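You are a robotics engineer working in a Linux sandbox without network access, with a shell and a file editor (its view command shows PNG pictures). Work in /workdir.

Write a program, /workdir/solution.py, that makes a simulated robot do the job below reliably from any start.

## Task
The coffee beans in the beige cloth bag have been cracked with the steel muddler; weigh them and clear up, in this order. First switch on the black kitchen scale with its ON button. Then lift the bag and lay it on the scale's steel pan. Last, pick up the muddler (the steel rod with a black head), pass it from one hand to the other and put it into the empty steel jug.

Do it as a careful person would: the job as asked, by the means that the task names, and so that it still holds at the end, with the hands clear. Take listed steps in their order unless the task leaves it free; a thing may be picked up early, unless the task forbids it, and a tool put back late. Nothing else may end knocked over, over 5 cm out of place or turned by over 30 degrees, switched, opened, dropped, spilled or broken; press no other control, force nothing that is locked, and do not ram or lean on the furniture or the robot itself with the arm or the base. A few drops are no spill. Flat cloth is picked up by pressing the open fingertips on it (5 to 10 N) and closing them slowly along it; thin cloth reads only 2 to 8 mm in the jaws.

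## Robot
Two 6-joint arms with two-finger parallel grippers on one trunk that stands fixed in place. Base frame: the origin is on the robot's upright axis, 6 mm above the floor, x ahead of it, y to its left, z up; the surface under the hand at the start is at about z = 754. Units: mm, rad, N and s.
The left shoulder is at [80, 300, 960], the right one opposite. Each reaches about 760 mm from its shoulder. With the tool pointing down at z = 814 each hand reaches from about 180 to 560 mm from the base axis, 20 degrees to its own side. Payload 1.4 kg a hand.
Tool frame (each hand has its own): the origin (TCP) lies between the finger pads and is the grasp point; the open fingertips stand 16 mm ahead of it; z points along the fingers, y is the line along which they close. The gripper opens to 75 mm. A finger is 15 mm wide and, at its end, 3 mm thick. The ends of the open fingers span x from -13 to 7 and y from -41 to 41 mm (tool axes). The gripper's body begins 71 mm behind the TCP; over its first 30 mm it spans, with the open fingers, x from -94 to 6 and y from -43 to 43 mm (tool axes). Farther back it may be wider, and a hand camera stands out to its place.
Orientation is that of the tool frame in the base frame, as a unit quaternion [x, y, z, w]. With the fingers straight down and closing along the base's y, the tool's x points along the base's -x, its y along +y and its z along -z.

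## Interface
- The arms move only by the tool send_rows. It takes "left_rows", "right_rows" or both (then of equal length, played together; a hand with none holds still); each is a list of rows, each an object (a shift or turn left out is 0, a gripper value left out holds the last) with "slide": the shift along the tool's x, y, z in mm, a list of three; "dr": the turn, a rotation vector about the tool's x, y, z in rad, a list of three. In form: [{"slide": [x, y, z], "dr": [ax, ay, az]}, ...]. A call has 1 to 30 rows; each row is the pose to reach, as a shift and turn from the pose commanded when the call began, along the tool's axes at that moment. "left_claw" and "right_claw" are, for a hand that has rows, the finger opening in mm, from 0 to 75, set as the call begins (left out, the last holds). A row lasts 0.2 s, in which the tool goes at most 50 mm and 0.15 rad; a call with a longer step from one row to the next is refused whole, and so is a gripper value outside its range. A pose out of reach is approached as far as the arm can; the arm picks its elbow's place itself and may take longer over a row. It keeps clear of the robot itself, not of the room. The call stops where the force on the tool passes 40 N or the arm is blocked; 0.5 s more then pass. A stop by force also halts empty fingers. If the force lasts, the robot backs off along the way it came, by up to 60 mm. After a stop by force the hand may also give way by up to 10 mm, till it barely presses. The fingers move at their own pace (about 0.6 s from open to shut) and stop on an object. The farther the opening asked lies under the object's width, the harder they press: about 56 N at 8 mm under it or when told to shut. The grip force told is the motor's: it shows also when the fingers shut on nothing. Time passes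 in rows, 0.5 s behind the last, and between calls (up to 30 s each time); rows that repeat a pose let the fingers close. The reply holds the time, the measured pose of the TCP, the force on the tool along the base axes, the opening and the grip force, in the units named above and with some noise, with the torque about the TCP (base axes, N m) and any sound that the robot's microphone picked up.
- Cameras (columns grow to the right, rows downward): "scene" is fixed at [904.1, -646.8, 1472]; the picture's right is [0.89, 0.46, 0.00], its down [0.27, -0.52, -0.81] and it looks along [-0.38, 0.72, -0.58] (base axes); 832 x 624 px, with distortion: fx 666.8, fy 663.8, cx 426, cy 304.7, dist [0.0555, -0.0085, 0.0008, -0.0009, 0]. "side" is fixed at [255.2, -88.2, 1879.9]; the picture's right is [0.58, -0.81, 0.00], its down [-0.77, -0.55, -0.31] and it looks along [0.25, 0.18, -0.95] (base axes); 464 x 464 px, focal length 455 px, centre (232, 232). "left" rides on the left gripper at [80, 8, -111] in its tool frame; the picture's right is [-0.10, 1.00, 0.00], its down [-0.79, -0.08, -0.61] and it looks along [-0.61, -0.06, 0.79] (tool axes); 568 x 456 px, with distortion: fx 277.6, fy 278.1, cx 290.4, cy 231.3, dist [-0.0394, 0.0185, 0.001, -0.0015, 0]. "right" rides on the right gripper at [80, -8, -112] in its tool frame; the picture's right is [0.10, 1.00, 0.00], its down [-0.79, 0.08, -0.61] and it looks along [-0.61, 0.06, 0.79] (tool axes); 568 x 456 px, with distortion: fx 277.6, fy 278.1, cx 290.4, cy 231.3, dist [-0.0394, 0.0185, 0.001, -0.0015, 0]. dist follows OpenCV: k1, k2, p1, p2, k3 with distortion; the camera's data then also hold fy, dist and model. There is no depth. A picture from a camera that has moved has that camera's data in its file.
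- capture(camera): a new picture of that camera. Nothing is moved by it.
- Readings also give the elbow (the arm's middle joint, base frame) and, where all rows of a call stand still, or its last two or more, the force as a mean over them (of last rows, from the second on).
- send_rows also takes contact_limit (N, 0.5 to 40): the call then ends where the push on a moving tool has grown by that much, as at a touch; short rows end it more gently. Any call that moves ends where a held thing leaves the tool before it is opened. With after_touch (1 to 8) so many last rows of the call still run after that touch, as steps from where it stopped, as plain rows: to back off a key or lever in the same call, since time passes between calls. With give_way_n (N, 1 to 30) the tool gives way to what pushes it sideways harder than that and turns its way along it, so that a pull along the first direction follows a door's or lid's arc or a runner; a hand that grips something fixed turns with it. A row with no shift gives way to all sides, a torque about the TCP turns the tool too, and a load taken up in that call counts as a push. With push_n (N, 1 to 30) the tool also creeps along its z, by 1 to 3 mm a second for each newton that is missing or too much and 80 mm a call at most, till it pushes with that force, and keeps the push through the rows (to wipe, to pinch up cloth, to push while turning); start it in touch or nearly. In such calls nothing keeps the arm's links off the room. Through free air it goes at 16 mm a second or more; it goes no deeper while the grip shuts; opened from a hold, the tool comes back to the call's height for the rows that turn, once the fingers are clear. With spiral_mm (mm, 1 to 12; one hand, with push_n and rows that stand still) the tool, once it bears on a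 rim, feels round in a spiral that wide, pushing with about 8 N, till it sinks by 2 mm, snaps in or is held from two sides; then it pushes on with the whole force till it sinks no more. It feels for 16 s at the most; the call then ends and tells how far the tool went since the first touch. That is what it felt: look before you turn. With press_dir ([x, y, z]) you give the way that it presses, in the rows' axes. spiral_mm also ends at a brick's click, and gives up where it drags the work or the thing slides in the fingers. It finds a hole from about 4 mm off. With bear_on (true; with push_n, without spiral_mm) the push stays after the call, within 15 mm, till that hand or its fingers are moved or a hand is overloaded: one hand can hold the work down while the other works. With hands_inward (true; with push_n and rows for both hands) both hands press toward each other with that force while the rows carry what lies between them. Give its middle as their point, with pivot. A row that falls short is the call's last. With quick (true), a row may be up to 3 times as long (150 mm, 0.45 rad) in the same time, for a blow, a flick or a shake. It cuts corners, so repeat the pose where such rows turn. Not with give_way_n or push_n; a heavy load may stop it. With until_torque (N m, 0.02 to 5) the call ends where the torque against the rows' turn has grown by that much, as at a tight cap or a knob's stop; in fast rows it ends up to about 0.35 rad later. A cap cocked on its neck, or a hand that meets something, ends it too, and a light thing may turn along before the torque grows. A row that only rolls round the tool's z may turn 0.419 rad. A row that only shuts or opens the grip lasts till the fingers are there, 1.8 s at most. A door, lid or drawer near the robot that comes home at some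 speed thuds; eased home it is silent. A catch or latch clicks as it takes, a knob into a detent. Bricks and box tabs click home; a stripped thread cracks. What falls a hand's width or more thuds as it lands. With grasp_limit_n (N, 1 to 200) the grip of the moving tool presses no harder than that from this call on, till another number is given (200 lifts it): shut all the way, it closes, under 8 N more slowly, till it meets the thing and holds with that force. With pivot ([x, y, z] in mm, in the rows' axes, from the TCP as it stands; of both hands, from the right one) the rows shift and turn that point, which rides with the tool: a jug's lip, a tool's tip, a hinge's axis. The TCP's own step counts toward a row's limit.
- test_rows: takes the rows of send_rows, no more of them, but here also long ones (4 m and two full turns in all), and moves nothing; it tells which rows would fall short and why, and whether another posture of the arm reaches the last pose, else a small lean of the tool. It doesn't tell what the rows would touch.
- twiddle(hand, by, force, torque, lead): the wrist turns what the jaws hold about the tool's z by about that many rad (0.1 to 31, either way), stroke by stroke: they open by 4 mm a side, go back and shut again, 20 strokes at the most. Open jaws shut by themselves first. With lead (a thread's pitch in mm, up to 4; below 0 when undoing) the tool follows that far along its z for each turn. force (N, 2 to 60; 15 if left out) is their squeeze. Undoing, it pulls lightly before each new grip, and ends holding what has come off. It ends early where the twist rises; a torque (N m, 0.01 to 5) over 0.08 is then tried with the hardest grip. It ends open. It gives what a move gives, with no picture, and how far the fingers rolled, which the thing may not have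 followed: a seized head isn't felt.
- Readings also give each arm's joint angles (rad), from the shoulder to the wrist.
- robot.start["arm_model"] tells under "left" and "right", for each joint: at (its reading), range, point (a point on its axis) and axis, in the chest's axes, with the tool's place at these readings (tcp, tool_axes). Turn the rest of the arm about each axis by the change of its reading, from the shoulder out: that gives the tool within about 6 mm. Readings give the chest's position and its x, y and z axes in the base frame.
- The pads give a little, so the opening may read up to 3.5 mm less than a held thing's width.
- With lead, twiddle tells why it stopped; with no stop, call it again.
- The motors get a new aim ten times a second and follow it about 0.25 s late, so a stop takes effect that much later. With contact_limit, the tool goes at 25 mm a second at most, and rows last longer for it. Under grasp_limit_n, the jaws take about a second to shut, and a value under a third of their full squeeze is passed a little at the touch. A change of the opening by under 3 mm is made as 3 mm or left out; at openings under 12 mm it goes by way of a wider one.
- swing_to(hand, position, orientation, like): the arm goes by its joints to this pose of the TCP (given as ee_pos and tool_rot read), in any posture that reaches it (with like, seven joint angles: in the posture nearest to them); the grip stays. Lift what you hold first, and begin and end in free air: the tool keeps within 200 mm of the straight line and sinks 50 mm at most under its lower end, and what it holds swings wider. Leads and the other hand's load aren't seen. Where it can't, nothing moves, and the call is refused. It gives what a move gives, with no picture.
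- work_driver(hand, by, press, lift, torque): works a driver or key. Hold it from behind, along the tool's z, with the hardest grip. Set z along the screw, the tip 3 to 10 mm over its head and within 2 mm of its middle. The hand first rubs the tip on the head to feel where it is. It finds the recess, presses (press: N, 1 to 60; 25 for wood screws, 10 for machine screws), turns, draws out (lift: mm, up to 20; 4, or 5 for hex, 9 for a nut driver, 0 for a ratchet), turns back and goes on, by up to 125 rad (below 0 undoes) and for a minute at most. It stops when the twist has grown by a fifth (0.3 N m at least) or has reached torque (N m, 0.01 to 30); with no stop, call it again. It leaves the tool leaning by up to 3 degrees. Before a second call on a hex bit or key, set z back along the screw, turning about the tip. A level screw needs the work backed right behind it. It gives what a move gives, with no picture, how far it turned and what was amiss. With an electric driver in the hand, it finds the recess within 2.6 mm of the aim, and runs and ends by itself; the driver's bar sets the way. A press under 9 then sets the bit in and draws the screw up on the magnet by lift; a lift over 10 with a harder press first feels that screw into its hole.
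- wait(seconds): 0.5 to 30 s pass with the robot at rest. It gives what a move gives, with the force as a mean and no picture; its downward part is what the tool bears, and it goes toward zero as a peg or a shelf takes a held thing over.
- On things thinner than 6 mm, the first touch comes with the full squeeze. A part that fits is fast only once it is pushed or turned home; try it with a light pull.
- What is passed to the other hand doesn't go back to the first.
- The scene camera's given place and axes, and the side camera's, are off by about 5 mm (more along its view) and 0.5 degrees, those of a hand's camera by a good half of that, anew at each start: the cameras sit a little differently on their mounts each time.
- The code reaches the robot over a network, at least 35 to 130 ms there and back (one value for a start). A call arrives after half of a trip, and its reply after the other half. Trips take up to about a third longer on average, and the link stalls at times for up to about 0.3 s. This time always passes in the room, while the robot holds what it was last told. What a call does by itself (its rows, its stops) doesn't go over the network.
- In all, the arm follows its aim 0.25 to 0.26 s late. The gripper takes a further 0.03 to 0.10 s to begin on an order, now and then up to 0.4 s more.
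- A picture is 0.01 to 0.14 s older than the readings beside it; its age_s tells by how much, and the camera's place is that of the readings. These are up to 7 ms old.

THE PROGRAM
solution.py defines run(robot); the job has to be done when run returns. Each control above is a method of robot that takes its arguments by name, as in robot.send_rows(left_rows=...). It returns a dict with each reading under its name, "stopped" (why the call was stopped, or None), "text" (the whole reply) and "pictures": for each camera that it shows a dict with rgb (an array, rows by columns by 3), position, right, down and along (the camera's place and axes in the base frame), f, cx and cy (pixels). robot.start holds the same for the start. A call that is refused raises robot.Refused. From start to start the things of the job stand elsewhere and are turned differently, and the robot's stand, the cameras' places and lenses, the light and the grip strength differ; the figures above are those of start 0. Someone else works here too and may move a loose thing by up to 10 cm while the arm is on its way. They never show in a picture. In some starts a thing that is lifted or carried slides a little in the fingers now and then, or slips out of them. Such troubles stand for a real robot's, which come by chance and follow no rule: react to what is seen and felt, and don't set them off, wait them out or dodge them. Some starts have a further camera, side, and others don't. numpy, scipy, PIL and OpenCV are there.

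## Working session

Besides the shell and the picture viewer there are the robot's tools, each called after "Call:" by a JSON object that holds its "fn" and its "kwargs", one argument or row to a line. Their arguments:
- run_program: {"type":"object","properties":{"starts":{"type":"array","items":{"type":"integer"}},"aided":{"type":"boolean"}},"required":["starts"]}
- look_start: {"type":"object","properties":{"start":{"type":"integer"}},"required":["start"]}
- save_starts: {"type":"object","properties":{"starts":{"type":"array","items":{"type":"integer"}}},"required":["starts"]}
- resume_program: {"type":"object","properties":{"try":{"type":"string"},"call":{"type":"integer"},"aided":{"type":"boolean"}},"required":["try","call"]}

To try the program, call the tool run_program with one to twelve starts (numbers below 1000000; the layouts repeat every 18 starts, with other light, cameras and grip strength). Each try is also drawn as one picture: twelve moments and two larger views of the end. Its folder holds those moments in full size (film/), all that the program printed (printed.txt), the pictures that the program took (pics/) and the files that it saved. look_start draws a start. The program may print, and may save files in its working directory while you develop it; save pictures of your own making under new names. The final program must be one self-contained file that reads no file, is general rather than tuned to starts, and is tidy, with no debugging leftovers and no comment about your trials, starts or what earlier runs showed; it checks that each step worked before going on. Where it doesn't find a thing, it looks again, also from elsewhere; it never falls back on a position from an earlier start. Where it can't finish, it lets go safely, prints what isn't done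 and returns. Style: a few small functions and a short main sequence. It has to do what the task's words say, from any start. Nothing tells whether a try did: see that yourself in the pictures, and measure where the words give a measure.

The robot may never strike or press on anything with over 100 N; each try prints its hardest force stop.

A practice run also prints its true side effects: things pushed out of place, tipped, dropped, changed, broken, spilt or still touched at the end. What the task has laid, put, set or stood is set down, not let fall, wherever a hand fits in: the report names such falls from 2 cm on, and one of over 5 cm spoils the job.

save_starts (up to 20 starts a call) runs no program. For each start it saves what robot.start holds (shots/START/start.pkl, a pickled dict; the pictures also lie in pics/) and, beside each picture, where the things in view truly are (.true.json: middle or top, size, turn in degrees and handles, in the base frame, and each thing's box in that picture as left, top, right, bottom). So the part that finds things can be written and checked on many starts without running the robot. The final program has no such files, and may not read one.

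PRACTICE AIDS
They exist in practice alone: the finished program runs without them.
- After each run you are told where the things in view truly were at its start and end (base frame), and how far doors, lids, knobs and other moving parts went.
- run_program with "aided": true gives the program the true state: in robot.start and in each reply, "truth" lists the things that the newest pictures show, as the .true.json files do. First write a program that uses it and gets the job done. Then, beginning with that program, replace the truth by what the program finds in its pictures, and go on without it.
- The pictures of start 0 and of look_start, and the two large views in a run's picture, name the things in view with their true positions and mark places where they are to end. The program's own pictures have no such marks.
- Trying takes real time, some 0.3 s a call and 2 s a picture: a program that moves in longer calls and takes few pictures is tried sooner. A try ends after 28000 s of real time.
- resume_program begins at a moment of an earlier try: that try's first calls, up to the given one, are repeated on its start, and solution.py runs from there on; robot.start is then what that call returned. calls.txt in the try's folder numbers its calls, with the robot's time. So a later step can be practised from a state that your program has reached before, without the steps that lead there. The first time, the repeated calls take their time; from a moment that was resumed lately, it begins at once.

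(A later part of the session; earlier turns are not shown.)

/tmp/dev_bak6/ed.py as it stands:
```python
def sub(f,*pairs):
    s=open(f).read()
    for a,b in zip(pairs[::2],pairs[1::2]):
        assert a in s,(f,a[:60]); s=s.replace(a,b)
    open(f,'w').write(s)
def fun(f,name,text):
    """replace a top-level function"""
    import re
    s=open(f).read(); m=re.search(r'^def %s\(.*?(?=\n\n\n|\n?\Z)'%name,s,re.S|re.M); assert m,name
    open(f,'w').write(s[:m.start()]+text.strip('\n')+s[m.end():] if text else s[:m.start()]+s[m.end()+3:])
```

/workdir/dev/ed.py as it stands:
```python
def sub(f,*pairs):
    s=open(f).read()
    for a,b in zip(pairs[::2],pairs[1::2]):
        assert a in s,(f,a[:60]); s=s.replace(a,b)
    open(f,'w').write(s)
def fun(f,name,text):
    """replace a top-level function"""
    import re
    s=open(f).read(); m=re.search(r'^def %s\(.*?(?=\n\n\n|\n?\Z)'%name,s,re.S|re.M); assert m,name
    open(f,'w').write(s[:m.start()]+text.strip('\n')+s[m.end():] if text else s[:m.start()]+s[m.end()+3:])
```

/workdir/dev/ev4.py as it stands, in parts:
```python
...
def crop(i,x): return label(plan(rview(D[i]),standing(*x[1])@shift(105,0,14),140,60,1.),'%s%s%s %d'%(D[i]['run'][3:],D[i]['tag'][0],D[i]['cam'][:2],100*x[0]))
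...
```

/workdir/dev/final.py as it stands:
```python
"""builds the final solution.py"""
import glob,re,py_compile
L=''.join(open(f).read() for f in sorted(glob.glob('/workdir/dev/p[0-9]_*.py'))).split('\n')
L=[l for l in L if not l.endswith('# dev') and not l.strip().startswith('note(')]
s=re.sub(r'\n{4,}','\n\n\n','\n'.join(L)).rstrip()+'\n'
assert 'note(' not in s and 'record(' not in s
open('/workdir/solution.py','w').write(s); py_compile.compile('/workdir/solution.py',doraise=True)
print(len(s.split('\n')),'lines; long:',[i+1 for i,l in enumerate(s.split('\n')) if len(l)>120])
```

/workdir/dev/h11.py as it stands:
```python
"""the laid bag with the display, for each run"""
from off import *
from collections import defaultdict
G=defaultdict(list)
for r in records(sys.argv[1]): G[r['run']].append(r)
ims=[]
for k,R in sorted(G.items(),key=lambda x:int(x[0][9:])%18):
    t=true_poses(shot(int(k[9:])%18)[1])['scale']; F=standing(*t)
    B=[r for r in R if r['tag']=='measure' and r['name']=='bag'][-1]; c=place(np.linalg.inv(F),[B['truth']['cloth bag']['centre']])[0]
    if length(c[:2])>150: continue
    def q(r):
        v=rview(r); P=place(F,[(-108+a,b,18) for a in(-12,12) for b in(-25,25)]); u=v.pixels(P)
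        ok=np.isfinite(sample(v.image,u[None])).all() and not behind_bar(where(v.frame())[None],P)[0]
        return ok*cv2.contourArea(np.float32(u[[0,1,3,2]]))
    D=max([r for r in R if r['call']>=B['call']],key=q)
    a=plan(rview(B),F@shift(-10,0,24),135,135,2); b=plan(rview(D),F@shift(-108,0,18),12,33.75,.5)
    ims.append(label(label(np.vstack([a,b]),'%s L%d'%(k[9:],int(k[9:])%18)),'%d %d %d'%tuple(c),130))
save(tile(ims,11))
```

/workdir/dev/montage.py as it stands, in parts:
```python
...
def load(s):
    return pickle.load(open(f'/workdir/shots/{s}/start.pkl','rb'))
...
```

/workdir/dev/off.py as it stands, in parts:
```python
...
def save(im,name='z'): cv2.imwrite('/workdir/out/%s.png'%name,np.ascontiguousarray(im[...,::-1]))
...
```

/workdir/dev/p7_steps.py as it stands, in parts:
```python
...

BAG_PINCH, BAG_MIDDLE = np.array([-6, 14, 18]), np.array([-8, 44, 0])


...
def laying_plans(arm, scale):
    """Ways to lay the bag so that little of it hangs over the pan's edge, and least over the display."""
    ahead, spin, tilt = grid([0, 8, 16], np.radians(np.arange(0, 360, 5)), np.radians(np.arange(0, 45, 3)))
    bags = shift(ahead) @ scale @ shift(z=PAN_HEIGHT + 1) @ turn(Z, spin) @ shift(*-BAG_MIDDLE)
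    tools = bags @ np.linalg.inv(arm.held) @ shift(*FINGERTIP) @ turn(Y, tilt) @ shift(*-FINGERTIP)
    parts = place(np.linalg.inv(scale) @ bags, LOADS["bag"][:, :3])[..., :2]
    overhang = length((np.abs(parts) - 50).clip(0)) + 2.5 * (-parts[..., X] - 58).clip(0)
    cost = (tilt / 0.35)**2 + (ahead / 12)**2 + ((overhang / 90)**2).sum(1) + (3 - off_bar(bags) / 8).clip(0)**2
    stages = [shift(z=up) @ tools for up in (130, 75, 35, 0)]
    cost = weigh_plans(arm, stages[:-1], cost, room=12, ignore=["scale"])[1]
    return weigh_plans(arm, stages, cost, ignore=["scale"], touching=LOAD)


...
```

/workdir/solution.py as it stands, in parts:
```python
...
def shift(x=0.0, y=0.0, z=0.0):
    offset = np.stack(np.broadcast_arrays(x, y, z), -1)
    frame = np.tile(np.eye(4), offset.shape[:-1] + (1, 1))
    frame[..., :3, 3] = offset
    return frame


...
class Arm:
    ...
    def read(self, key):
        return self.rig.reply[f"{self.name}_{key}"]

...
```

```bash
cd /workdir/dev; for s in 110 146 164 153; do grep -E 'off pan|off bar|MARGIN' ../runs/030_start$s/notes.txt | tail -n +3; done; python3 h11.py '030_*'; python3 - <<'E'
from off import *
L,R=pickle.load(open('/workdir/runs/030_start146/log.pkl','rb'))
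i0=[i for i,(c,k,d) in enumerate(L) if k.get('right_claw')==72][0]
for i,(n,k,d) in enumerate(L):
    if i<i0-9 or i>i0+12 or n=='capture': continue
    b=[t for t in d.get('truth',[]) if t['name']=='cloth bag']
    print(i,n[:4],{a:(len(v) if 'rows' in a else v) for a,v in k.items()},d.get('right_ee_pos',''),d.get('right_finger_gap',''),b[0]['centre'] if b else '',(d.get('stopped') or '')[:20])
E
```

```text
99 MARGIN -20
131 off pan [-11.38, -2.59, -29.0]
131 off bar 22.26
94 MARGIN -8
125 off pan [-23.98, 18.2, -29.0]
125 off bar 23.89
100 MARGIN -20
144 off pan [-21.52, -2.39, -29.0]
144 off bar 36.3
97 MARGIN -20
130 off pan [-24.96, 5.39, -29.0]
130 off bar 44.41
102 send {'right_rows': 6} [256.1, -324.4, 896.3] 5.3 [272.0, -308.0, 861.0] 
103 send {'right_rows': 1} [258.3, -322.8, 893.7] 5.3 [274.0, -306.0, 858.0] 
104 send {'right_rows': 4} [257.0, -323.5, 854.2] 5.3 [273.0, -306.0, 819.0] 
109 send {'right_rows': 6} [251.5, -322.7, 820.2] 5.3 [271.0, -305.0, 795.0] 
110 send {'right_rows': 1, 'right_claw': 40} [250.6, -322.8, 818.4] 40.0 [271.0, -305.0, 792.0] 
111 send {'right_rows': 1, 'right_claw': 72} [251.3, -318.3, 816.7] 71.8 [271.0, -312.0, 793.0] 
112 send {'right_rows': 10} [254.9, -322.1, 891.2] 72.0 [272.0, -313.0, 793.0] 
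113 send {'right_rows': 13} [256.3, -322.2, 818.1] 72.1 [272.0, -313.0, 793.0] 
114 send {'right_rows': 1, 'right_claw': 40} [258.4, -323.7, 820.2] 39.4 [273.0, -313.0, 794.0] stopped in row 1 (ri
115 send {'right_rows': 1, 'right_claw': 72} [258.2, -323.6, 820.3] 72.2 [272.0, -320.0, 794.0] 
116 send {'right_rows': 9} [253.8, -322.6, 888.1] 72.2 [272.0, -319.0, 794.0] 
117 send {'right_rows': 13} [254.2, -323.7, 816.0] 72.2 [271.0, -320.0, 794.0] 
118 send {'right_rows': 1, 'right_claw': 40} [254.7, -326.7, 816.9] 39.4 [270.0, -317.0, 794.0] 
119 send {'right_rows': 1, 'right_claw': 72} [257.5, -326.8, 819.5] 71.8 [274.0, -328.0, 794.0] 
120 swin {'hand': 'right', 'position': [257.5, -326.8, 819.5], 'orientation': [-0.044, 0.986, -0.021, 0.159], 'like': [-0.096, -0.201, 0.0, 2.686, 0.335, 1.569, -0.185]} [257.5, -326.7, 819.5] 71.8 [274.0, -328.0, 794.0] 
121 send {'right_rows': 9} [257.5, -324.0, 890.5] 71.8 [273.0, -328.0, 794.0] 
122 send {'right_rows': 7} [258.7, -323.6, 944.9] 71.8 [273.0, -328.0, 794.0] 
123 send {'left_rows': 29} [258.7, -323.5, 945.0] 71.8 [273.0, -328.0, 794.0] 
```

View /workdir/out/z.png

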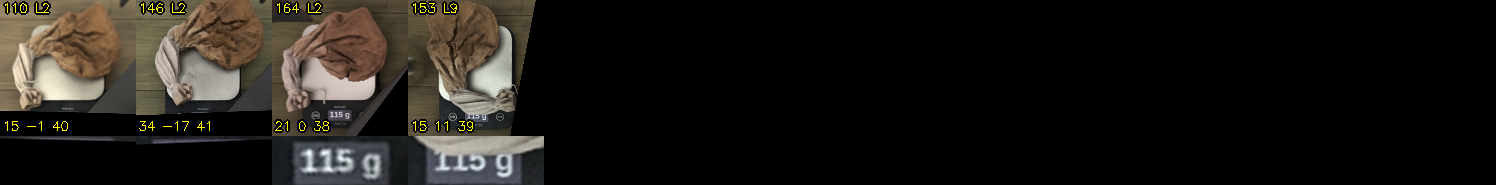

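```bash
cd /workdir/dev; cat > /tmp/e.py <<'E'
import sys; sys.path.insert(0,'/workdir/dev')
from ed import *
sub('p7_steps.py','BAG_PINCH, BAG_MIDDLE = np.array([-6, 14, 18]), np.array([-8, 44, 0])\n',
'''BAG_PINCH, BAG_MIDDLE = np.array([-6, 14, 18]), np.array([-2, 34, 0])
BAG_SEAT = np.array([-6, 42, 0])  # goes on the pan's middle, so that the tail does not droop onto the table
''','shift(*-BAG_MIDDLE)','shift(*-BAG_SEAT)')
E
python3 /tmp/e.py; python3 final.py; python3 - <<'E'
import ast,re
s=open('/workdir/solution.py').read(); t=ast.parse(s)
names=[n.id for a in t.body if isinstance(a,ast.Assign) for x in a.targets for n in ast.walk(x) if isinstance(n,ast.Name)]+[n.name for n in ast.walk(t) if isinstance(n,(ast.FunctionDef,ast.ClassDef))]
print('unused',[n for n in names if len(re.findall(r'\b%s\b'%n,s))<2])
print(sorted([(n.end_lineno-n.lineno+1,n.name) for n in ast.walk(t) if isinstance(n,ast.FunctionDef)])[-12:])
E
cp ../solution.py ../out/final_v1.py
```

```text
1288 lines; long: []
unused ['unlike', 'run']
[(18, 'gaps'), (18, 'lay_bag'), (19, 'travel'), (19, 'viewpoints'), (20, 'sight_rod'), (21, 'fit_scale'), (21, 'put_away'), (21, 'send'), (23, 'locate'), (25, 'plan_meeting'), (27, 'hand_over'), (38, 'fit_edges')]
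```

Call:
{"fn": "run_program", "kwargs": {
  "starts": [216,217,218,219,220,221,222,223,224,225,226,227]
}}

```text
start 216: the program ran to its end; ended at 336 s after 194 calls; force stops 0; side effects: none; picture: runs/031_start216/film.png
truly, at the start (base frame, mm): power button middle [351.0, 51.0, 771.0], slid to -0.0 (shut 0.0, open 1.0); cloth bag middle [816.0, 273.0, 785.0]; scale pan top [460.0, 6.0, 778.0], turned -88.0 degrees; steel muddler middle [563.0, -230.0, 767.0], turned -88.0 degrees; steel milk jug middle [484.0, 242.0, 809.0], turned -28.0 degrees; tare button middle [354.0, -45.0, 771.0], slid to -0.0 (shut 0.0, open 1.0); kitchen scale middle [430.0, 5.0, 766.0], turned -88.0 degrees; grey plastic tub middle [676.0, -499.0, 815.0], turned -88.0 degrees; drawstring middle [740.0, 339.0, 762.0]; dish rack middle [719.0, -562.0, 827.0], turned -88.0 degrees; long steel spoon middle [781.0, -482.0, 822.0], turned -88.0 degrees; blue-handled spoon middle [800.0, -444.0, 842.0], turned 92.0 degrees; steel drain tray middle [721.0, -576.0, 762.0], turned -88.0 degrees; tall glass middle [346.0, -738.0, 829.0], turned -88.0 degrees
truly, at the end (base frame, mm): cloth bag middle [454.0, -13.0, 796.0]; scale pan top [460.0, 6.0, 778.0], turned -88.0 degrees; steel muddler middle [444.0, 263.0, 862.0], turned -87.0 degrees; steel milk jug middle [484.0, 242.0, 809.0], turned -28.0 degrees; tall glass middle [346.0, -738.0, 829.0], turned -88.0 degrees
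truly, parts that move: power button slides from 0 (shut) to 1 (open) mm: -0 at the start, -0 to 1.2 on the way, -0 at the end; tare button slides from 0 (shut) to 1 (open) mm: -0 at the start, -0 to -0 on the way, -0 at the end; wire clasp turns from 0 (shut) to 100 (open) degrees: -0 at the start, -0 to -0 on the way, -0 at the end; swing stopper turns from 0 (shut) to 110 (open) degrees: 0 at the start, 0 to 0 on the way, 0 at the end
Done.

start 217: the program ran to its end; ended at 339 s after 194 calls; force stops 0; side effects: none; picture: runs/031_start217/film.png
truly, at the start (base frame, mm): power button middle [274.0, -172.0, 767.0], slid to -0.0 (shut 0.0, open 1.0); cloth bag middle [740.0, 47.0, 781.0]; scale pan top [383.0, -217.0, 775.0], turned -88.0 degrees; steel muddler middle [484.0, -454.0, 763.0], turned -88.0 degrees; steel milk jug middle [360.0, 173.0, 806.0], turned -161.0 degrees; kitchen scale middle [353.0, -218.0, 763.0], turned -88.0 degrees; milk frother middle [694.0, 358.0, 773.0], turned -66.0 degrees; frother button middle [709.0, 360.0, 786.0], slid to -0.0 (shut 0.0, open 1.0); drawstring middle [665.0, 113.0, 758.0]; clear plastic cup middle [756.0, -278.0, 800.0], turned -68.0 degrees; phone middle [726.0, 443.0, 788.0], turned -38.0 degrees; brown pot lid middle [697.0, 590.0, 817.0], turned -48.0 degrees; small brown pot middle [700.0, 600.0, 790.0], turned -88.0 degrees; sealed cup sleeve middle [777.0, 507.0, 933.0], turned -88.0 degrees; steel saucer middle [700.0, 586.0, 764.0], turned -88.0 degrees; coffee drip filter middle [836.0, -369.0, 916.0], turned -88.0 degrees
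truly, at the end (base frame, mm): power button middle [274.0, -172.0, 767.0], slid to -0.0 (shut 0.0, open 1.0); cloth bag middle [383.0, -227.0, 792.0]; scale pan top [383.0, -217.0, 775.0], turned -88.0 degrees; steel muddler middle [359.0, 189.0, 859.0], turned -87.0 degrees; steel milk jug middle [360.0, 173.0, 806.0], turned -161.0 degrees; tare button middle [276.0, -268.0, 767.0], slid to -0.0 (shut 0.0, open 1.0); kitchen scale middle [353.0, -218.0, 763.0], turned -88.0 degrees; drawstring middle [334.0, -176.0, 782.0]
truly, parts that move: power button slides from 0 (shut) to 1 (open) mm: -0 at the start, -0 to 1.2 on the way, -0 at the end; frother button slides from 0 (shut) to 1 (open) mm: -0 at the start, -0 to -0 on the way, -0 at the end; tare button slides from 0 (shut) to 1 (open) mm: -0 at the start, -0 to -0 on the way, -0 at the end; swing stopper turns from 0 (shut) to 110 (open) degrees: 0 at the start, 0 to 0 on the way, 0 at the end; wire clasp turns from 0 (shut) to 100 (open) degrees: -0 at the start, -0 to -0 on the way, -0 at the end
Done.

start 218: the program ran to its end; ended at 337 s after 189 calls; force stops 0; side effects: none; picture: runs/031_start218/film.png
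truly, at the start (base frame, mm): power button middle [227.0, -178.0, 770.0], slid to -0.0 (shut 0.0, open 1.0); cloth bag middle [695.0, -394.0, 784.0]; scale pan top [263.0, -291.0, 777.0], turned -138.0 degrees; steel muddler middle [147.0, -521.0, 766.0], turned -138.0 degrees; steel milk jug middle [474.0, -133.0, 808.0], turned 8.0 degrees; kitchen scale middle [243.0, -268.0, 765.0], turned -138.0 degrees; drawstring middle [697.0, -294.0, 761.0]; clear plastic cup middle [456.0, -615.0, 803.0], turned -118.0 degrees; round wooden board middle [669.0, -443.0, 766.0], turned -138.0 degrees; filter plate middle [439.0, -735.0, 875.0], turned -138.0 degrees; coffee drip filter middle [439.0, -735.0, 919.0], turned -138.0 degrees; measuring jug middle [431.0, -717.0, 812.0], turned 112.0 degrees; filter lid middle [439.0, -735.0, 975.0], turned -138.0 degrees
truly, at the end (base frame, mm): power button middle [227.0, -178.0, 770.0], slid to -0.0 (shut 0.0, open 1.0); cloth bag middle [270.0, -317.0, 794.0]; scale pan top [263.0, -291.0, 777.0], turned -138.0 degrees; steel muddler middle [445.0, -118.0, 862.0], turned -130.0 degrees; steel milk jug middle [474.0, -133.0, 808.0], turned 8.0 degrees; kitchen scale middle [243.0, -268.0, 765.0], turned -138.0 degrees; drawstring middle [231.0, -223.0, 781.0]; clear plastic cup middle [456.0, -615.0, 803.0], turned -118.0 degrees; filter lid middle [439.0, -735.0, 975.0], turned -138.0 degrees; coffee drip filter middle [439.0, -735.0, 919.0], turned -138.0 degrees; filter plate middle [439.0, -735.0, 875.0], turned -138.0 degrees; measuring jug middle [431.0, -717.0, 812.0], turned 112.0 degrees
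truly, parts that move: power button slides from 0 (shut) to 1 (open) mm: -0 at the start, -0 to 1.2 on the way, -0 at the end; tare button slides from 0 (shut) to 1 (open) mm: -0 at the start, -0 to -0 on the way, -0 at the end; wire clasp turns from 0 (shut) to 100 (open) degrees: -0 at the start, -0 to -0 on the way, -0 at the end; swing stopper turns from 0 (shut) to 110 (open) degrees: 0 at the start, 0 to 0 on the way, 0 at the end; frother button slides from 0 (shut) to 1 (open) mm: -0 at the start, -0 to -0 on the way, -0 at the end; whisk turns from 0 (shut) to 360 (open) degrees: 0.1 at the start, 0.1 to 0.1 on the way, 0.1 at the end
Done.

start 219: the program ran to its end; ended at 313 s after 178 calls; force stops 0; side effects: none; picture: runs/031_start219/film.png
truly, at the start (base frame, mm): power button middle [281.0, 32.0, 777.0], slid to -0.0 (shut 0.0, open 1.0); cloth bag middle [741.0, 264.0, 791.0]; scale pan top [391.0, -10.0, 785.0], turned -87.0 degrees; steel muddler middle [499.0, -245.0, 773.0], turned -87.0 degrees; steel milk jug middle [393.0, 161.0, 816.0], turned 139.0 degrees; tare button middle [286.0, -64.0, 777.0], slid to -0.0 (shut 0.0, open 1.0); drawstring middle [663.0, 328.0, 768.0]; kitchen scale middle [361.0, -12.0, 773.0], turned -87.0 degrees; grey plastic tub middle [617.0, -511.0, 821.0], turned -87.0 degrees; long steel spoon middle [722.0, -491.0, 829.0], turned -87.0 degrees; blue-handled spoon middle [740.0, -453.0, 848.0], turned 93.0 degrees; dish rack middle [662.0, -573.0, 833.0], turned -87.0 degrees; round wooden board middle [762.0, 213.0, 773.0], turned -87.0 degrees; milk frother middle [685.0, 573.0, 783.0], turned -64.0 degrees; steel drain tray middle [664.0, -587.0, 769.0], turned -87.0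 degrees; green plastic spoon middle [769.0, -448.0, 837.0], turned 93.0 degrees
truly, at the end (base frame, mm): power button middle [281.0, 32.0, 777.0], slid to -0.0 (shut 0.0, open 1.0); cloth bag middle [395.0, -14.0, 803.0]; scale pan top [391.0, -10.0, 785.0], turned -87.0 degrees; steel muddler middle [387.0, 156.0, 870.0], turned -104.0 degrees; steel milk jug middle [393.0, 162.0, 816.0], turned 139.0 degrees; tall glass middle [292.0, -757.0, 836.0], turned -87.0 degrees; tare button middle [286.0, -64.0, 777.0], slid to -0.0 (shut 0.0, open 1.0); grey plastic tub middle [617.0, -511.0, 821.0], turned -87.0 degrees; drawstring middle [335.0, 17.0, 793.0]
truly, parts that move: power button slides from 0 (shut) to 1 (open) mm: -0 at the start, -0 to 1.2 on the way, -0 at the end; tare button slides from 0 (shut) to 1 (open) mm: -0 at the start, -0 to -0 on the way, -0 at the end; wire clasp turns from 0 (shut) to 100 (open) degrees: -0 at the start, -0 to -0 on the way, -0 at the end; swing stopper turns from 0 (shut) to 110 (open) degrees: 0 at the start, 0 to 0 on the way, 0 at the end; frother button slides from 0 (shut) to 1 (open) mm: -0 at the start, -0 to -0 on the way, -0 at the end; whisk turns from 0 (shut) to 360 (open) degrees: 0.1 at the start, 0.1 to 0.1 on the way, 0.1 at the end
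Done.

start 220: the program ran to its end; ended at 309 s after 181 calls; force stops 0; side effects: none; picture: runs/031_start220/film.png
truly, at the start (base frame, mm): power button middle [320.0, 23.0, 779.0], slid to -0.0 (shut 0.0, open 1.0); cloth bag middle [812.0, 178.0, 793.0]; scale pan top [423.0, -36.0, 786.0], turned -96.0 degrees; steel muddler middle [491.0, -285.0, 775.0], turned -96.0 degrees; steel milk jug middle [363.0, 161.0, 817.0], turned -87.0 degrees; tare button middle [310.0, -72.0, 779.0], slid to -0.0 (shut 0.0, open 1.0); kitchen scale middle [393.0, -33.0, 774.0], turned -96.0 degrees; grey plastic tub middle [564.0, -567.0, 823.0], turned -96.0 degrees; drawstring middle [746.0, 253.0, 770.0]; long steel spoon middle [671.0, -565.0, 830.0], turned -96.0 degrees; blue-handled spoon middle [695.0, -530.0, 850.0], turned 84.0 degrees; dish rack middle [598.0, -636.0, 835.0], turned -96.0 degrees; green plastic spoon middle [724.0, -530.0, 839.0], turned 84.0 degrees; steel drain tray middle [598.0, -650.0, 770.0], turned -96.0 degrees; clear plastic cup middle [784.0, -147.0, 812.0], turned -76.0 degrees
truly, at the end (base frame, mm): power button middle [320.0, 23.0, 779.0], slid to -0.0 (shut 0.0, open 1.0); cloth bag middle [425.0, -57.0, 802.0]; scale pan top [423.0, -36.0, 786.0], turned -96.0 degrees; steel muddler middle [344.0, 188.0, 872.0], turned -91.0 degrees; steel milk jug middle [363.0, 161.0, 817.0], turned -87.0 degrees; tall glass middle [204.0, -757.0, 837.0], turned -96.0 degrees; tare button middle [310.0, -72.0, 779.0], slid to -0.0 (shut 0.0, open 1.0); grey plastic tub middle [564.0, -567.0, 823.0], turned -96.0 degrees
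truly, parts that move: power button slides from 0 (shut) to 1 (open) mm: -0 at the start, -0 to 1.2 on the way, -0 at the end; tare button slides from 0 (shut) to 1 (open) mm: -0 at the start, -0 to -0 on the way, -0 at the end; wire clasp turns from 0 (shut) to 100 (open) degrees: -0 at the start, -0 to -0 on the way, -0 at the end; swing stopper turns from 0 (shut) to 110 (open) degrees: 0 at the start, 0 to 0 on the way, 0 at the end
Done.

start 221: the program ran to its end; ended at 339 s after 193 calls; force stops 0; side effects: none; picture: runs/031_start221/film.png
truly, at the start (base frame, mm): power button middle [306.0, 13.0, 772.0], slid to -0.0 (shut 0.0, open 1.0); cloth bag middle [795.0, 176.0, 786.0]; scale pan top [409.0, -44.0, 780.0], turned -95.0 degrees; steel muddler middle [482.0, -292.0, 768.0], turned -95.0 degrees; steel milk jug middle [421.0, 146.0, 811.0], turned 65.0 degrees; tare button middle [297.0, -82.0, 772.0], slid to -0.0 (shut 0.0, open 1.0); kitchen scale middle [380.0, -42.0, 768.0], turned -95.0 degrees; grey plastic tub middle [560.0, -572.0, 816.0], turned -95.0 degrees; drawstring middle [728.0, 251.0, 763.0]; long steel spoon middle [666.0, -569.0, 824.0], turned -95.0 degrees; blue-handled spoon middle [690.0, -534.0, 843.0], turned 85.0 degrees; dish rack middle [595.0, -641.0, 828.0], turned -95.0 degrees; clear plastic cup middle [772.0, -149.0, 805.0], turned -75.0 degrees; green plastic spoon middle [719.0, -533.0, 832.0], turned 85.0 degrees; steel drain tray middle [596.0, -655.0, 764.0], turned -95.0 degrees; milk frother middle [786.0, 490.0, 778.0], turned -73.0 degrees
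truly, at the end (base frame, mm): power button middle [306.0, 13.0, 772.0], slid to -0.0 (shut 0.0, open 1.0); cloth bag middle [414.0, -56.0, 797.0]; scale pan top [409.0, -44.0, 780.0], turned -95.0 degrees; steel muddler middle [393.0, 134.0, 865.0], turned -104.0 degrees; steel milk jug middle [421.0, 146.0, 811.0], turned 65.0 degrees; tare button middle [297.0, -82.0, 772.0], slid to -0.0 (shut 0.0, open 1.0); tall glass middle [203.0, -768.0, 831.0], turned -95.0 degrees; grey plastic tub middle [560.0, -572.0, 816.0], turned -95.0 degrees
truly, parts that move: power button slides from 0 (shut) to 1 (open) mm: -0 at the start, -0 to 1.2 on the way, -0 at the end; tare button slides from 0 (shut) to 1 (open) mm: -0 at the start, -0 to -0 on the way, -0 at the end; wire clasp turns from 0 (shut) to 100 (open) degrees: -0 at the start, -0 to -0 on the way, -0 at the end; swing stopper turns from 0 (shut) to 110 (open) degrees: 0 at the start, 0 to 0 on the way, 0 at the end
Done.

start 222: the program ran to its end; ended at 355 s after 204 calls; force stops 0; side effects: none; picture: runs/031_start222/film.png
truly, at the start (base frame, mm): power button middle [279.0, -149.0, 782.0], slid to -0.0 (shut 0.0, open 1.0); cloth bag middle [734.0, -390.0, 796.0]; scale pan top [308.0, -263.0, 789.0], turned -142.0 degrees; steel muddler middle [180.0, -487.0, 778.0], turned -142.0 degrees; steel milk jug middle [426.0, -89.0, 820.0], turned 98.0 degrees; kitchen scale middle [290.0, -239.0, 777.0], turned -142.0 degrees; tare button middle [204.0, -208.0, 782.0], slid to -0.0 (shut 0.0, open 1.0); clear plastic cup middle [484.0, -598.0, 815.0], turned -122.0 degrees; drawstring middle [742.0, -290.0, 773.0]; round wooden board middle [705.0, -437.0,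 778.0], turned -142.0 degrees; measuring jug middle [453.0, -698.0, 824.0], turned 108.0 degrees; filter plate middle [459.0, -717.0, 887.0], turned -142.0 degrees; coffee drip filter middle [459.0, -717.0, 931.0], turned -142.0 degrees; filter lid middle [459.0, -717.0, 987.0], turned -142.0 degrees
truly, at the end (base frame, mm): power button middle [279.0, -149.0, 782.0], slid to -0.0 (shut 0.0, open 1.0); cloth bag middle [310.0, -262.0, 805.0]; scale pan top [308.0, -263.0, 789.0], turned -142.0 degrees; steel muddler middle [411.0, -96.0, 874.0], turned -129.0 degrees; steel milk jug middle [426.0, -89.0, 820.0], turned 98.0 degrees; kitchen scale middle [290.0, -239.0, 777.0], turned -142.0 degrees; tare button middle [204.0, -208.0, 782.0], slid to -0.0 (shut 0.0, open 1.0); drawstring middle [388.0, -218.0, 779.0]; clear plastic cup middle [484.0, -598.0, 815.0], turned -122.0 degrees; filter lid middle [459.0, -717.0, 987.0], turned -142.0 degrees; coffee drip filter middle [459.0, -717.0, 931.0], turned -142.0 degrees; filter plate middle [459.0, -717.0, 887.0], turned -142.0 degrees; measuring jug middle [453.0, -698.0, 824.0], turned 108.0 degrees; blue-handled spoon middle [148.0, -804.0, 853.0], turned 38.0 degrees; grey plastic tub middle [31.0, -736.0, 826.0], turned -142.0 degrees
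truly, parts that move: power button slides from 0 (shut) to 1 (open) mm: -0 at the start, -0 to 1.2 on the way, -0 at the end; tare button slides from 0 (shut) to 1 (open) mm: -0 at the start, -0 to -0 on the way, -0 at the end; wire clasp turns from 0 (shut) to 100 (open) degrees: -0 at the start, -0 to -0 on the way, -0 at the end; swing stopper turns from 0 (shut) to 110 (open) degrees: 0 at the start, 0 to 0 on the way, 0 at the end
Done.

start 223: the program ran to its end; ended at 331 s after 200 calls; force stops 0; side effects: none; picture: runs/031_start223/film.png
truly, at the start (base frame, mm): power button middle [335.0, 29.0, 771.0], slid to -0.0 (shut 0.0, open 1.0); cloth bag middle [820.0, 204.0, 785.0]; scale pan top [440.0, -26.0, 778.0], turned -94.0 degrees; steel muddler middle [518.0, -272.0, 767.0], turned -94.0 degrees; steel milk jug middle [372.0, 179.0, 809.0], turned -20.0 degrees; tare button middle [329.0, -67.0, 771.0], slid to -0.0 (shut 0.0, open 1.0); kitchen scale middle [410.0, -24.0, 766.0], turned -94.0 degrees; grey plastic tub middle [603.0, -550.0, 815.0], turned -94.0 degrees; drawstring middle [751.0, 277.0, 762.0]; long steel spoon middle [709.0, -544.0, 822.0], turned -94.0 degrees; blue-handled spoon middle [732.0, -508.0, 842.0], turned 86.0 degrees; dish rack middle [640.0, -618.0, 827.0], turned -94.0 degrees; steel drain tray middle [641.0, -632.0, 762.0], turned -94.0 degrees; green plastic spoon middle [761.0, -507.0, 831.0], turned 86.0 degrees
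truly, at the end (base frame, mm): power button middle [335.0, 29.0, 771.0], slid to -0.0 (shut 0.0, open 1.0); cloth bag middle [434.0, -46.0, 794.0]; scale pan top [440.0, -26.0, 778.0], turned -94.0 degrees; steel muddler middle [329.0, 194.0, 863.0], turned -104.0 degrees; steel milk jug middle [372.0, 179.0, 809.0], turned -20.0 degrees; tall glass middle [251.0, -755.0, 829.0], turned -94.0 degrees; tare button middle [329.0, -67.0, 771.0], slid to -0.0 (shut 0.0, open 1.0); grey plastic tub middle [603.0, -550.0, 815.0], turned -94.0 degrees
truly, parts that move: power button slides from 0 (shut) to 1 (open) mm: -0 at the start, -0 to 1.2 on the way, -0 at the end; tare button slides from 0 (shut) to 1 (open) mm: -0 at the start, -0 to -0 on the way, -0 at the end; wire clasp turns from 0 (shut) to 100 (open) degrees: -0 at the start, -0 to -0 on the way, -0 at the end; swing stopper turns from 0 (shut) to 110 (open) degrees: 0 at the start, 0 to 0 on the way, 0 at the end; whisk turns from 0 (shut) to 360 (open) degrees: 0.1 at the start, 0.1 to 0.1 on the way, 0.1 at the end
Done.

start 224: the program ran to its end; ended at 372 s after 222 calls; force stops 0; side effects: none; picture: runs/031_start224/film.png
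truly, at the start (base frame, mm): power button middle [188.0, 334.0, 782.0], slid to -0.0 (shut 0.0, open 1.0); cloth bag middle [408.0, 799.0, 795.0]; scale pan top [301.0, 368.0, 789.0], turned -49.0 degrees; steel muddler middle [530.0, 250.0, 777.0], turned -49.0 degrees; steel milk jug middle [78.0, 577.0, 820.0], turned -143.0 degrees; kitchen scale middle [278.0, 349.0, 777.0], turned -49.0 degrees; tare button middle [251.0, 261.0, 782.0], slid to -0.0 (shut 0.0, open 1.0); tall glass middle [681.0, -282.0, 840.0], turned -49.0 degrees; clear plastic cup middle [627.0, 559.0, 814.0], turned -29.0 degrees; filter plate middle [747.0, 540.0, 887.0], turned -49.0 degrees; measuring jug middle [729.0, 533.0, 824.0], turned -159.0 degrees; coffee drip filter middle [747.0, 540.0, 930.0], turned -49.0 degrees; filter lid middle [747.0, 540.0, 987.0], turned -49.0 degrees; grey plastic tub middle [786.0, 112.0, 826.0], turned -49.0 degrees
truly, at the end (base frame, mm): power button middle [188.0, 334.0, 782.0], slid to -0.0 (shut 0.0, open 1.0); cloth bag middle [299.0, 351.0, 805.0]; scale pan top [301.0, 368.0, 789.0], turned -49.0 degrees; steel muddler middle [98.0, 566.0, 874.0], turned 14.0 degrees; steel milk jug middle [78.0, 576.0, 820.0], turned -143.0 degrees; drawstring middle [234.0, 418.0, 779.0]; kitchen scale middle [278.0, 349.0, 777.0], turned -49.0 degrees; tare button middle [251.0, 261.0, 782.0], slid to -0.0 (shut 0.0, open 1.0)
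truly, parts that move: power button slides from 0 (shut) to 1 (open) mm: -0 at the start, -0 to 1.2 on the way, -0 at the end; tare button slides from 0 (shut) to 1 (open) mm: -0 at the start, -0 to -0 on the way, -0 at the end; wire clasp turns from 0 (shut) to 100 (open) degrees: -0 at the start, -0 to -0 on the way, -0 at the end; swing stopper turns from 0 (shut) to 110 (open) degrees: 0 at the start, 0 to 0 on the way, 0 at the end; whisk turns from 0 (shut) to 360 (open) degrees: 0.1 at the start, 0.1 to 0.1 on the way, 0.1 at the end
Done.

start 225: the program ran to its end; ended at 342 s after 204 calls; force stops 0; side effects: none; picture: runs/031_start225/film.png
truly, at the start (base frame, mm): power button middle [273.0, -173.0, 773.0], slid to -0.0 (shut 0.0, open 1.0); cloth bag middle [742.0, -386.0, 787.0]; scale pan top [309.0, -286.0, 781.0], turned -138.0 degrees; steel muddler middle [194.0, -517.0, 769.0], turned -138.0 degrees; steel milk jug middle [431.0, -194.0, 812.0], turned -55.0 degrees; kitchen scale middle [289.0, -263.0, 769.0], turned -138.0 degrees; tare button middle [202.0, -237.0, 773.0], slid to -0.0 (shut 0.0, open 1.0); clear plastic cup middle [505.0, -609.0, 806.0], turned -118.0 degrees; drawstring middle [744.0, -286.0, 764.0]; round wooden board middle [716.0, -435.0, 769.0], turned -138.0 degrees; filter plate middle [488.0, -729.0, 879.0], turned -138.0 degrees; coffee drip filter middle [488.0, -729.0, 922.0], turned -138.0 degrees; measuring jug middle [480.0, -711.0, 815.0], turned 112.0 degrees; filter lid middle [488.0, -729.0, 978.0], turned -138.0 degrees
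truly, at the end (base frame, mm): power button middle [273.0, -173.0, 773.0], slid to -0.0 (shut 0.0, open 1.0); cloth bag middle [325.0, -290.0, 797.0]; scale pan top [309.0, -286.0, 781.0], turned -138.0 degrees; steel muddler middle [406.0, -157.0, 863.0], turned -127.0 degrees; steel milk jug middle [431.0, -194.0, 812.0], turned -55.0 degrees; drawstring middle [224.0, -306.0, 779.0]; kitchen scale middle [289.0, -263.0, 769.0], turned -138.0 degrees; tare button middle [202.0, -237.0, 773.0], slid to -0.0 (shut 0.0, open 1.0); clear plastic cup middle [505.0, -609.0, 806.0], turned -118.0 degrees; filter lid middle [488.0, -729.0, 978.0], turned -138.0 degrees; coffee drip filter middle [488.0, -729.0, 922.0], turned -138.0 degrees; filter plate middle [488.0, -729.0, 879.0], turned -138.0 degrees; measuring jug middle [480.0, -711.0, 815.0], turned 112.0 degrees
truly, parts that move: power button slides from 0 (shut) to 1 (open) mm: -0 at the start, -0 to 1.2 on the way, -0 at the end; tare button slides from 0 (shut) to 1 (open) mm: -0 at the start, -0 to -0 on the way, -0 at the end; wire clasp turns from 0 (shut) to 100 (open) degrees: -0 at the start, -0 to -0 on the way, -0 at the end; swing stopper turns from 0 (shut) to 110 (open) degrees: 0 at the start, 0 to 0 on the way, 0 at the end; frother button slides from 0 (shut) to 1 (open) mm: -0 at the start, -0 to -0 on the way, -0 at the end
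Done.

start 226: the program ran to its end; ended at 333 s after 193 calls; force stops 0; side effects: none; picture: runs/031_start226/film.png
truly, at the start (base frame, mm): power button middle [301.0, 114.0, 777.0], slid to -0.0 (shut 0.0, open 1.0); cloth bag middle [780.0, 304.0, 791.0]; scale pan top [407.0, 62.0, 784.0], turned -92.0 degrees; steel muddler middle [494.0, -181.0, 773.0], turned -92.0 degrees; steel milk jug middle [486.0, 213.0, 815.0], turned 6.0 degrees; grey plastic tub middle [587.0, -456.0, 821.0], turned -92.0 degrees; kitchen scale middle [377.0, 64.0, 772.0], turned -92.0 degrees; tare button middle [297.0, 18.0, 777.0], slid to -0.0 (shut 0.0, open 1.0); dish rack middle [625.0, -523.0, 833.0], turned -92.0 degrees; long steel spoon middle [693.0, -447.0, 828.0], turned -92.0 degrees; blue-handled spoon middle [714.0, -411.0, 848.0], turned 88.0 degrees; drawstring middle [709.0, 375.0, 768.0]; steel drain tray middle [627.0, -537.0, 768.0], turned -92.0 degrees; green plastic spoon middle [743.0, -408.0, 837.0], turned 88.0 degrees; tall glass middle [241.0, -672.0, 835.0], turned -92.0 degrees; long steel spoon middle [669.0, -600.0, 771.0], turned -127.0 degrees
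truly, at the end (base frame, mm): power button middle [301.0, 114.0, 777.0], slid to -0.0 (shut 0.0, open 1.0); cloth bag middle [406.0, 56.0, 800.0]; scale pan top [407.0, 62.0, 784.0], turned -92.0 degrees; steel muddler middle [441.0, 208.0, 869.0], turned -97.0 degrees; steel milk jug middle [486.0, 213.0, 815.0], turned 7.0 degrees; tall glass middle [241.0, -672.0, 835.0], turned -92.0 degrees; drawstring middle [383.0, 119.0, 792.0]; grey plastic tub middle [587.0, -456.0, 821.0], turned -92.0 degrees; kitchen scale middle [377.0, 64.0, 772.0], turned -92.0 degrees; dish rack middle [625.0, -523.0, 833.0], turned -92.0 degrees; tare button middle [297.0, 18.0, 777.0], slid to -0.0 (shut 0.0, open 1.0)
truly, parts that move: power button slides from 0 (shut) to 1 (open) mm: -0 at the start, -0 to 1.2 on the way, -0 at the end; tare button slides from 0 (shut) to 1 (open) mm: -0 at the start, -0 to -0 on the way, -0 at the end; wire clasp turns from 0 (shut) to 100 (open) degrees: -0 at the start, -0 to -0 on the way, -0 at the end; swing stopper turns from 0 (shut) to 110 (open) degrees: 0 at the start, 0 to 0 on the way, 0 at the end
Done.

start 227: the program ran to its end; ended at 399 s after 231 calls; force stops 0; side effects: none; picture: runs/031_start227/film.png
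truly, at the start (base frame, mm): power button middle [274.0, -147.0, 771.0], slid to -0.0 (shut 0.0, open 1.0); cloth bag middle [770.0, -285.0, 785.0]; scale pan top [327.0, -253.0, 778.0], turned -129.0 degrees; steel muddler middle [249.0, -499.0, 767.0], turned -129.0 degrees; steel milk jug middle [554.0, 35.0, 809.0], turned 12.0 degrees; kitchen scale middle [304.0, -234.0, 766.0], turned -129.0 degrees; tare button middle [213.0, -222.0, 771.0], slid to -0.0 (shut 0.0, open 1.0); clear plastic cup middle [570.0, -542.0, 804.0], turned -109.0 degrees; round wooden board middle [752.0, -338.0, 767.0], turned -129.0 degrees; drawstring middle [756.0, -186.0, 762.0]; filter plate middle [572.0, -663.0, 876.0], turned -129.0 degrees; coffee drip filter middle [572.0, -663.0, 920.0], turned -129.0 degrees; measuring jug middle [562.0, -647.0, 813.0], turned 121.0 degrees; filter lid middle [572.0, -663.0, 976.0], turned -129.0 degrees
truly, at the end (base frame, mm): power button middle [274.0, -147.0, 771.0], slid to -0.0 (shut 0.0, open 1.0); cloth bag middle [313.0, -265.0, 795.0]; scale pan top [327.0, -253.0, 778.0], turned -129.0 degrees; steel muddler middle [516.0, 38.0, 863.0], turned -118.0 degrees; steel milk jug middle [554.0, 35.0, 809.0], turned 12.0 degrees; tare button middle [213.0, -222.0, 771.0], slid to -0.0 (shut 0.0, open 1.0); kitchen scale middle [304.0, -234.0, 766.0], turned -129.0 degrees; drawstring middle [404.0, -214.0, 771.0]; clear plastic cup middle [570.0, -542.0, 804.0], turned -109.0 degrees; filter lid middle [572.0, -663.0, 976.0], turned -129.0 degrees; grey plastic tub middle [157.0, -775.0, 815.0], turned -129.0 degrees; coffee drip filter middle [572.0, -663.0, 920.0], turned -129.0 degrees; filter plate middle [572.0,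 -663.0, 876.0], turned -129.0 degrees; blue-handled spoon middle [287.0, -815.0, 842.0], turned 51.0 degrees
truly, parts that move: power button slides from 0 (shut) to 1 (open) mm: -0 at the start, -0 to 0.7 on the way, -0 at the end; tare button slides from 0 (shut) to 1 (open) mm: -0 at the start, -0 to -0 on the way, -0 at the end; wire clasp turns from 0 (shut) to 100 (open) degrees: -0 at the start, -0 to -0 on the way, -0 at the end; swing stopper turns from 0 (shut) to 110 (open) degrees: 0 at the start, 0 to 0 on the way, 0 at the end; frother button slides from 0 (shut) to 1 (open) mm: -0 at the start, -0 to -0 on the way, -0 at the end; whisk turns from 0 (shut) to 360 (open) degrees: 0.1 at the start, 0.1 to 0.1 on the way, 0.1 at the end
Done.
```

```bash
cd /workdir/dev; ls ../runs/031_start223/film ../runs/031_start223/pics | tr '\n' ' ' | cut -c1-700; cat > k5.py <<'E'
import glob,sys
from PIL import Image,ImageDraw
F=sorted(glob.glob('/workdir/runs/%s/film.png'%sys.argv[1])); z=Image.new('RGB',(1600,400*((len(F)+2)//3)))
for i,f in enumerate(F):
    a=Image.open(f).convert('RGB').crop((53,600,586,1000)); ImageDraw.Draw(a).text((4,4),f.split('/')[-2],fill='red',font_size=20); z.paste(a,(i%3*533,i//3*400))
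z.save('/workdir/out/z.png')
E
python3 k5.py '031_*'
```

```text
../runs/031_start223/film: 00_0s.png 01_22s.png 02_51s.png 03_66s.png 04_90s.png 05_112s.png 06_129s.png 07_158s.png 08_186s.png 09_236s.png 10_283s.png 11_331s.png  ../runs/031_start223/pics: 000_left.json 000_left.png 000_right.json 000_right.png 000_scene.json 000_scene.png 000_side.json 000_side.png 004_scene.json 004_scene.png 005_side.json 005_side.png 008_left.json 008_left.png 010_left.json 010_left.png 013_left.json 013_left.png 016_left.json 016_left.png 019_left.json 019_left.png 023_right.json 023_right.png 026_right.json 026_right.png 029_right.json 029_right.png 031_right.json 031_right.png 034_scene.json 034_scene.png 035_side.json 035_side.png 036_scene.json 036_scene.png 037
```

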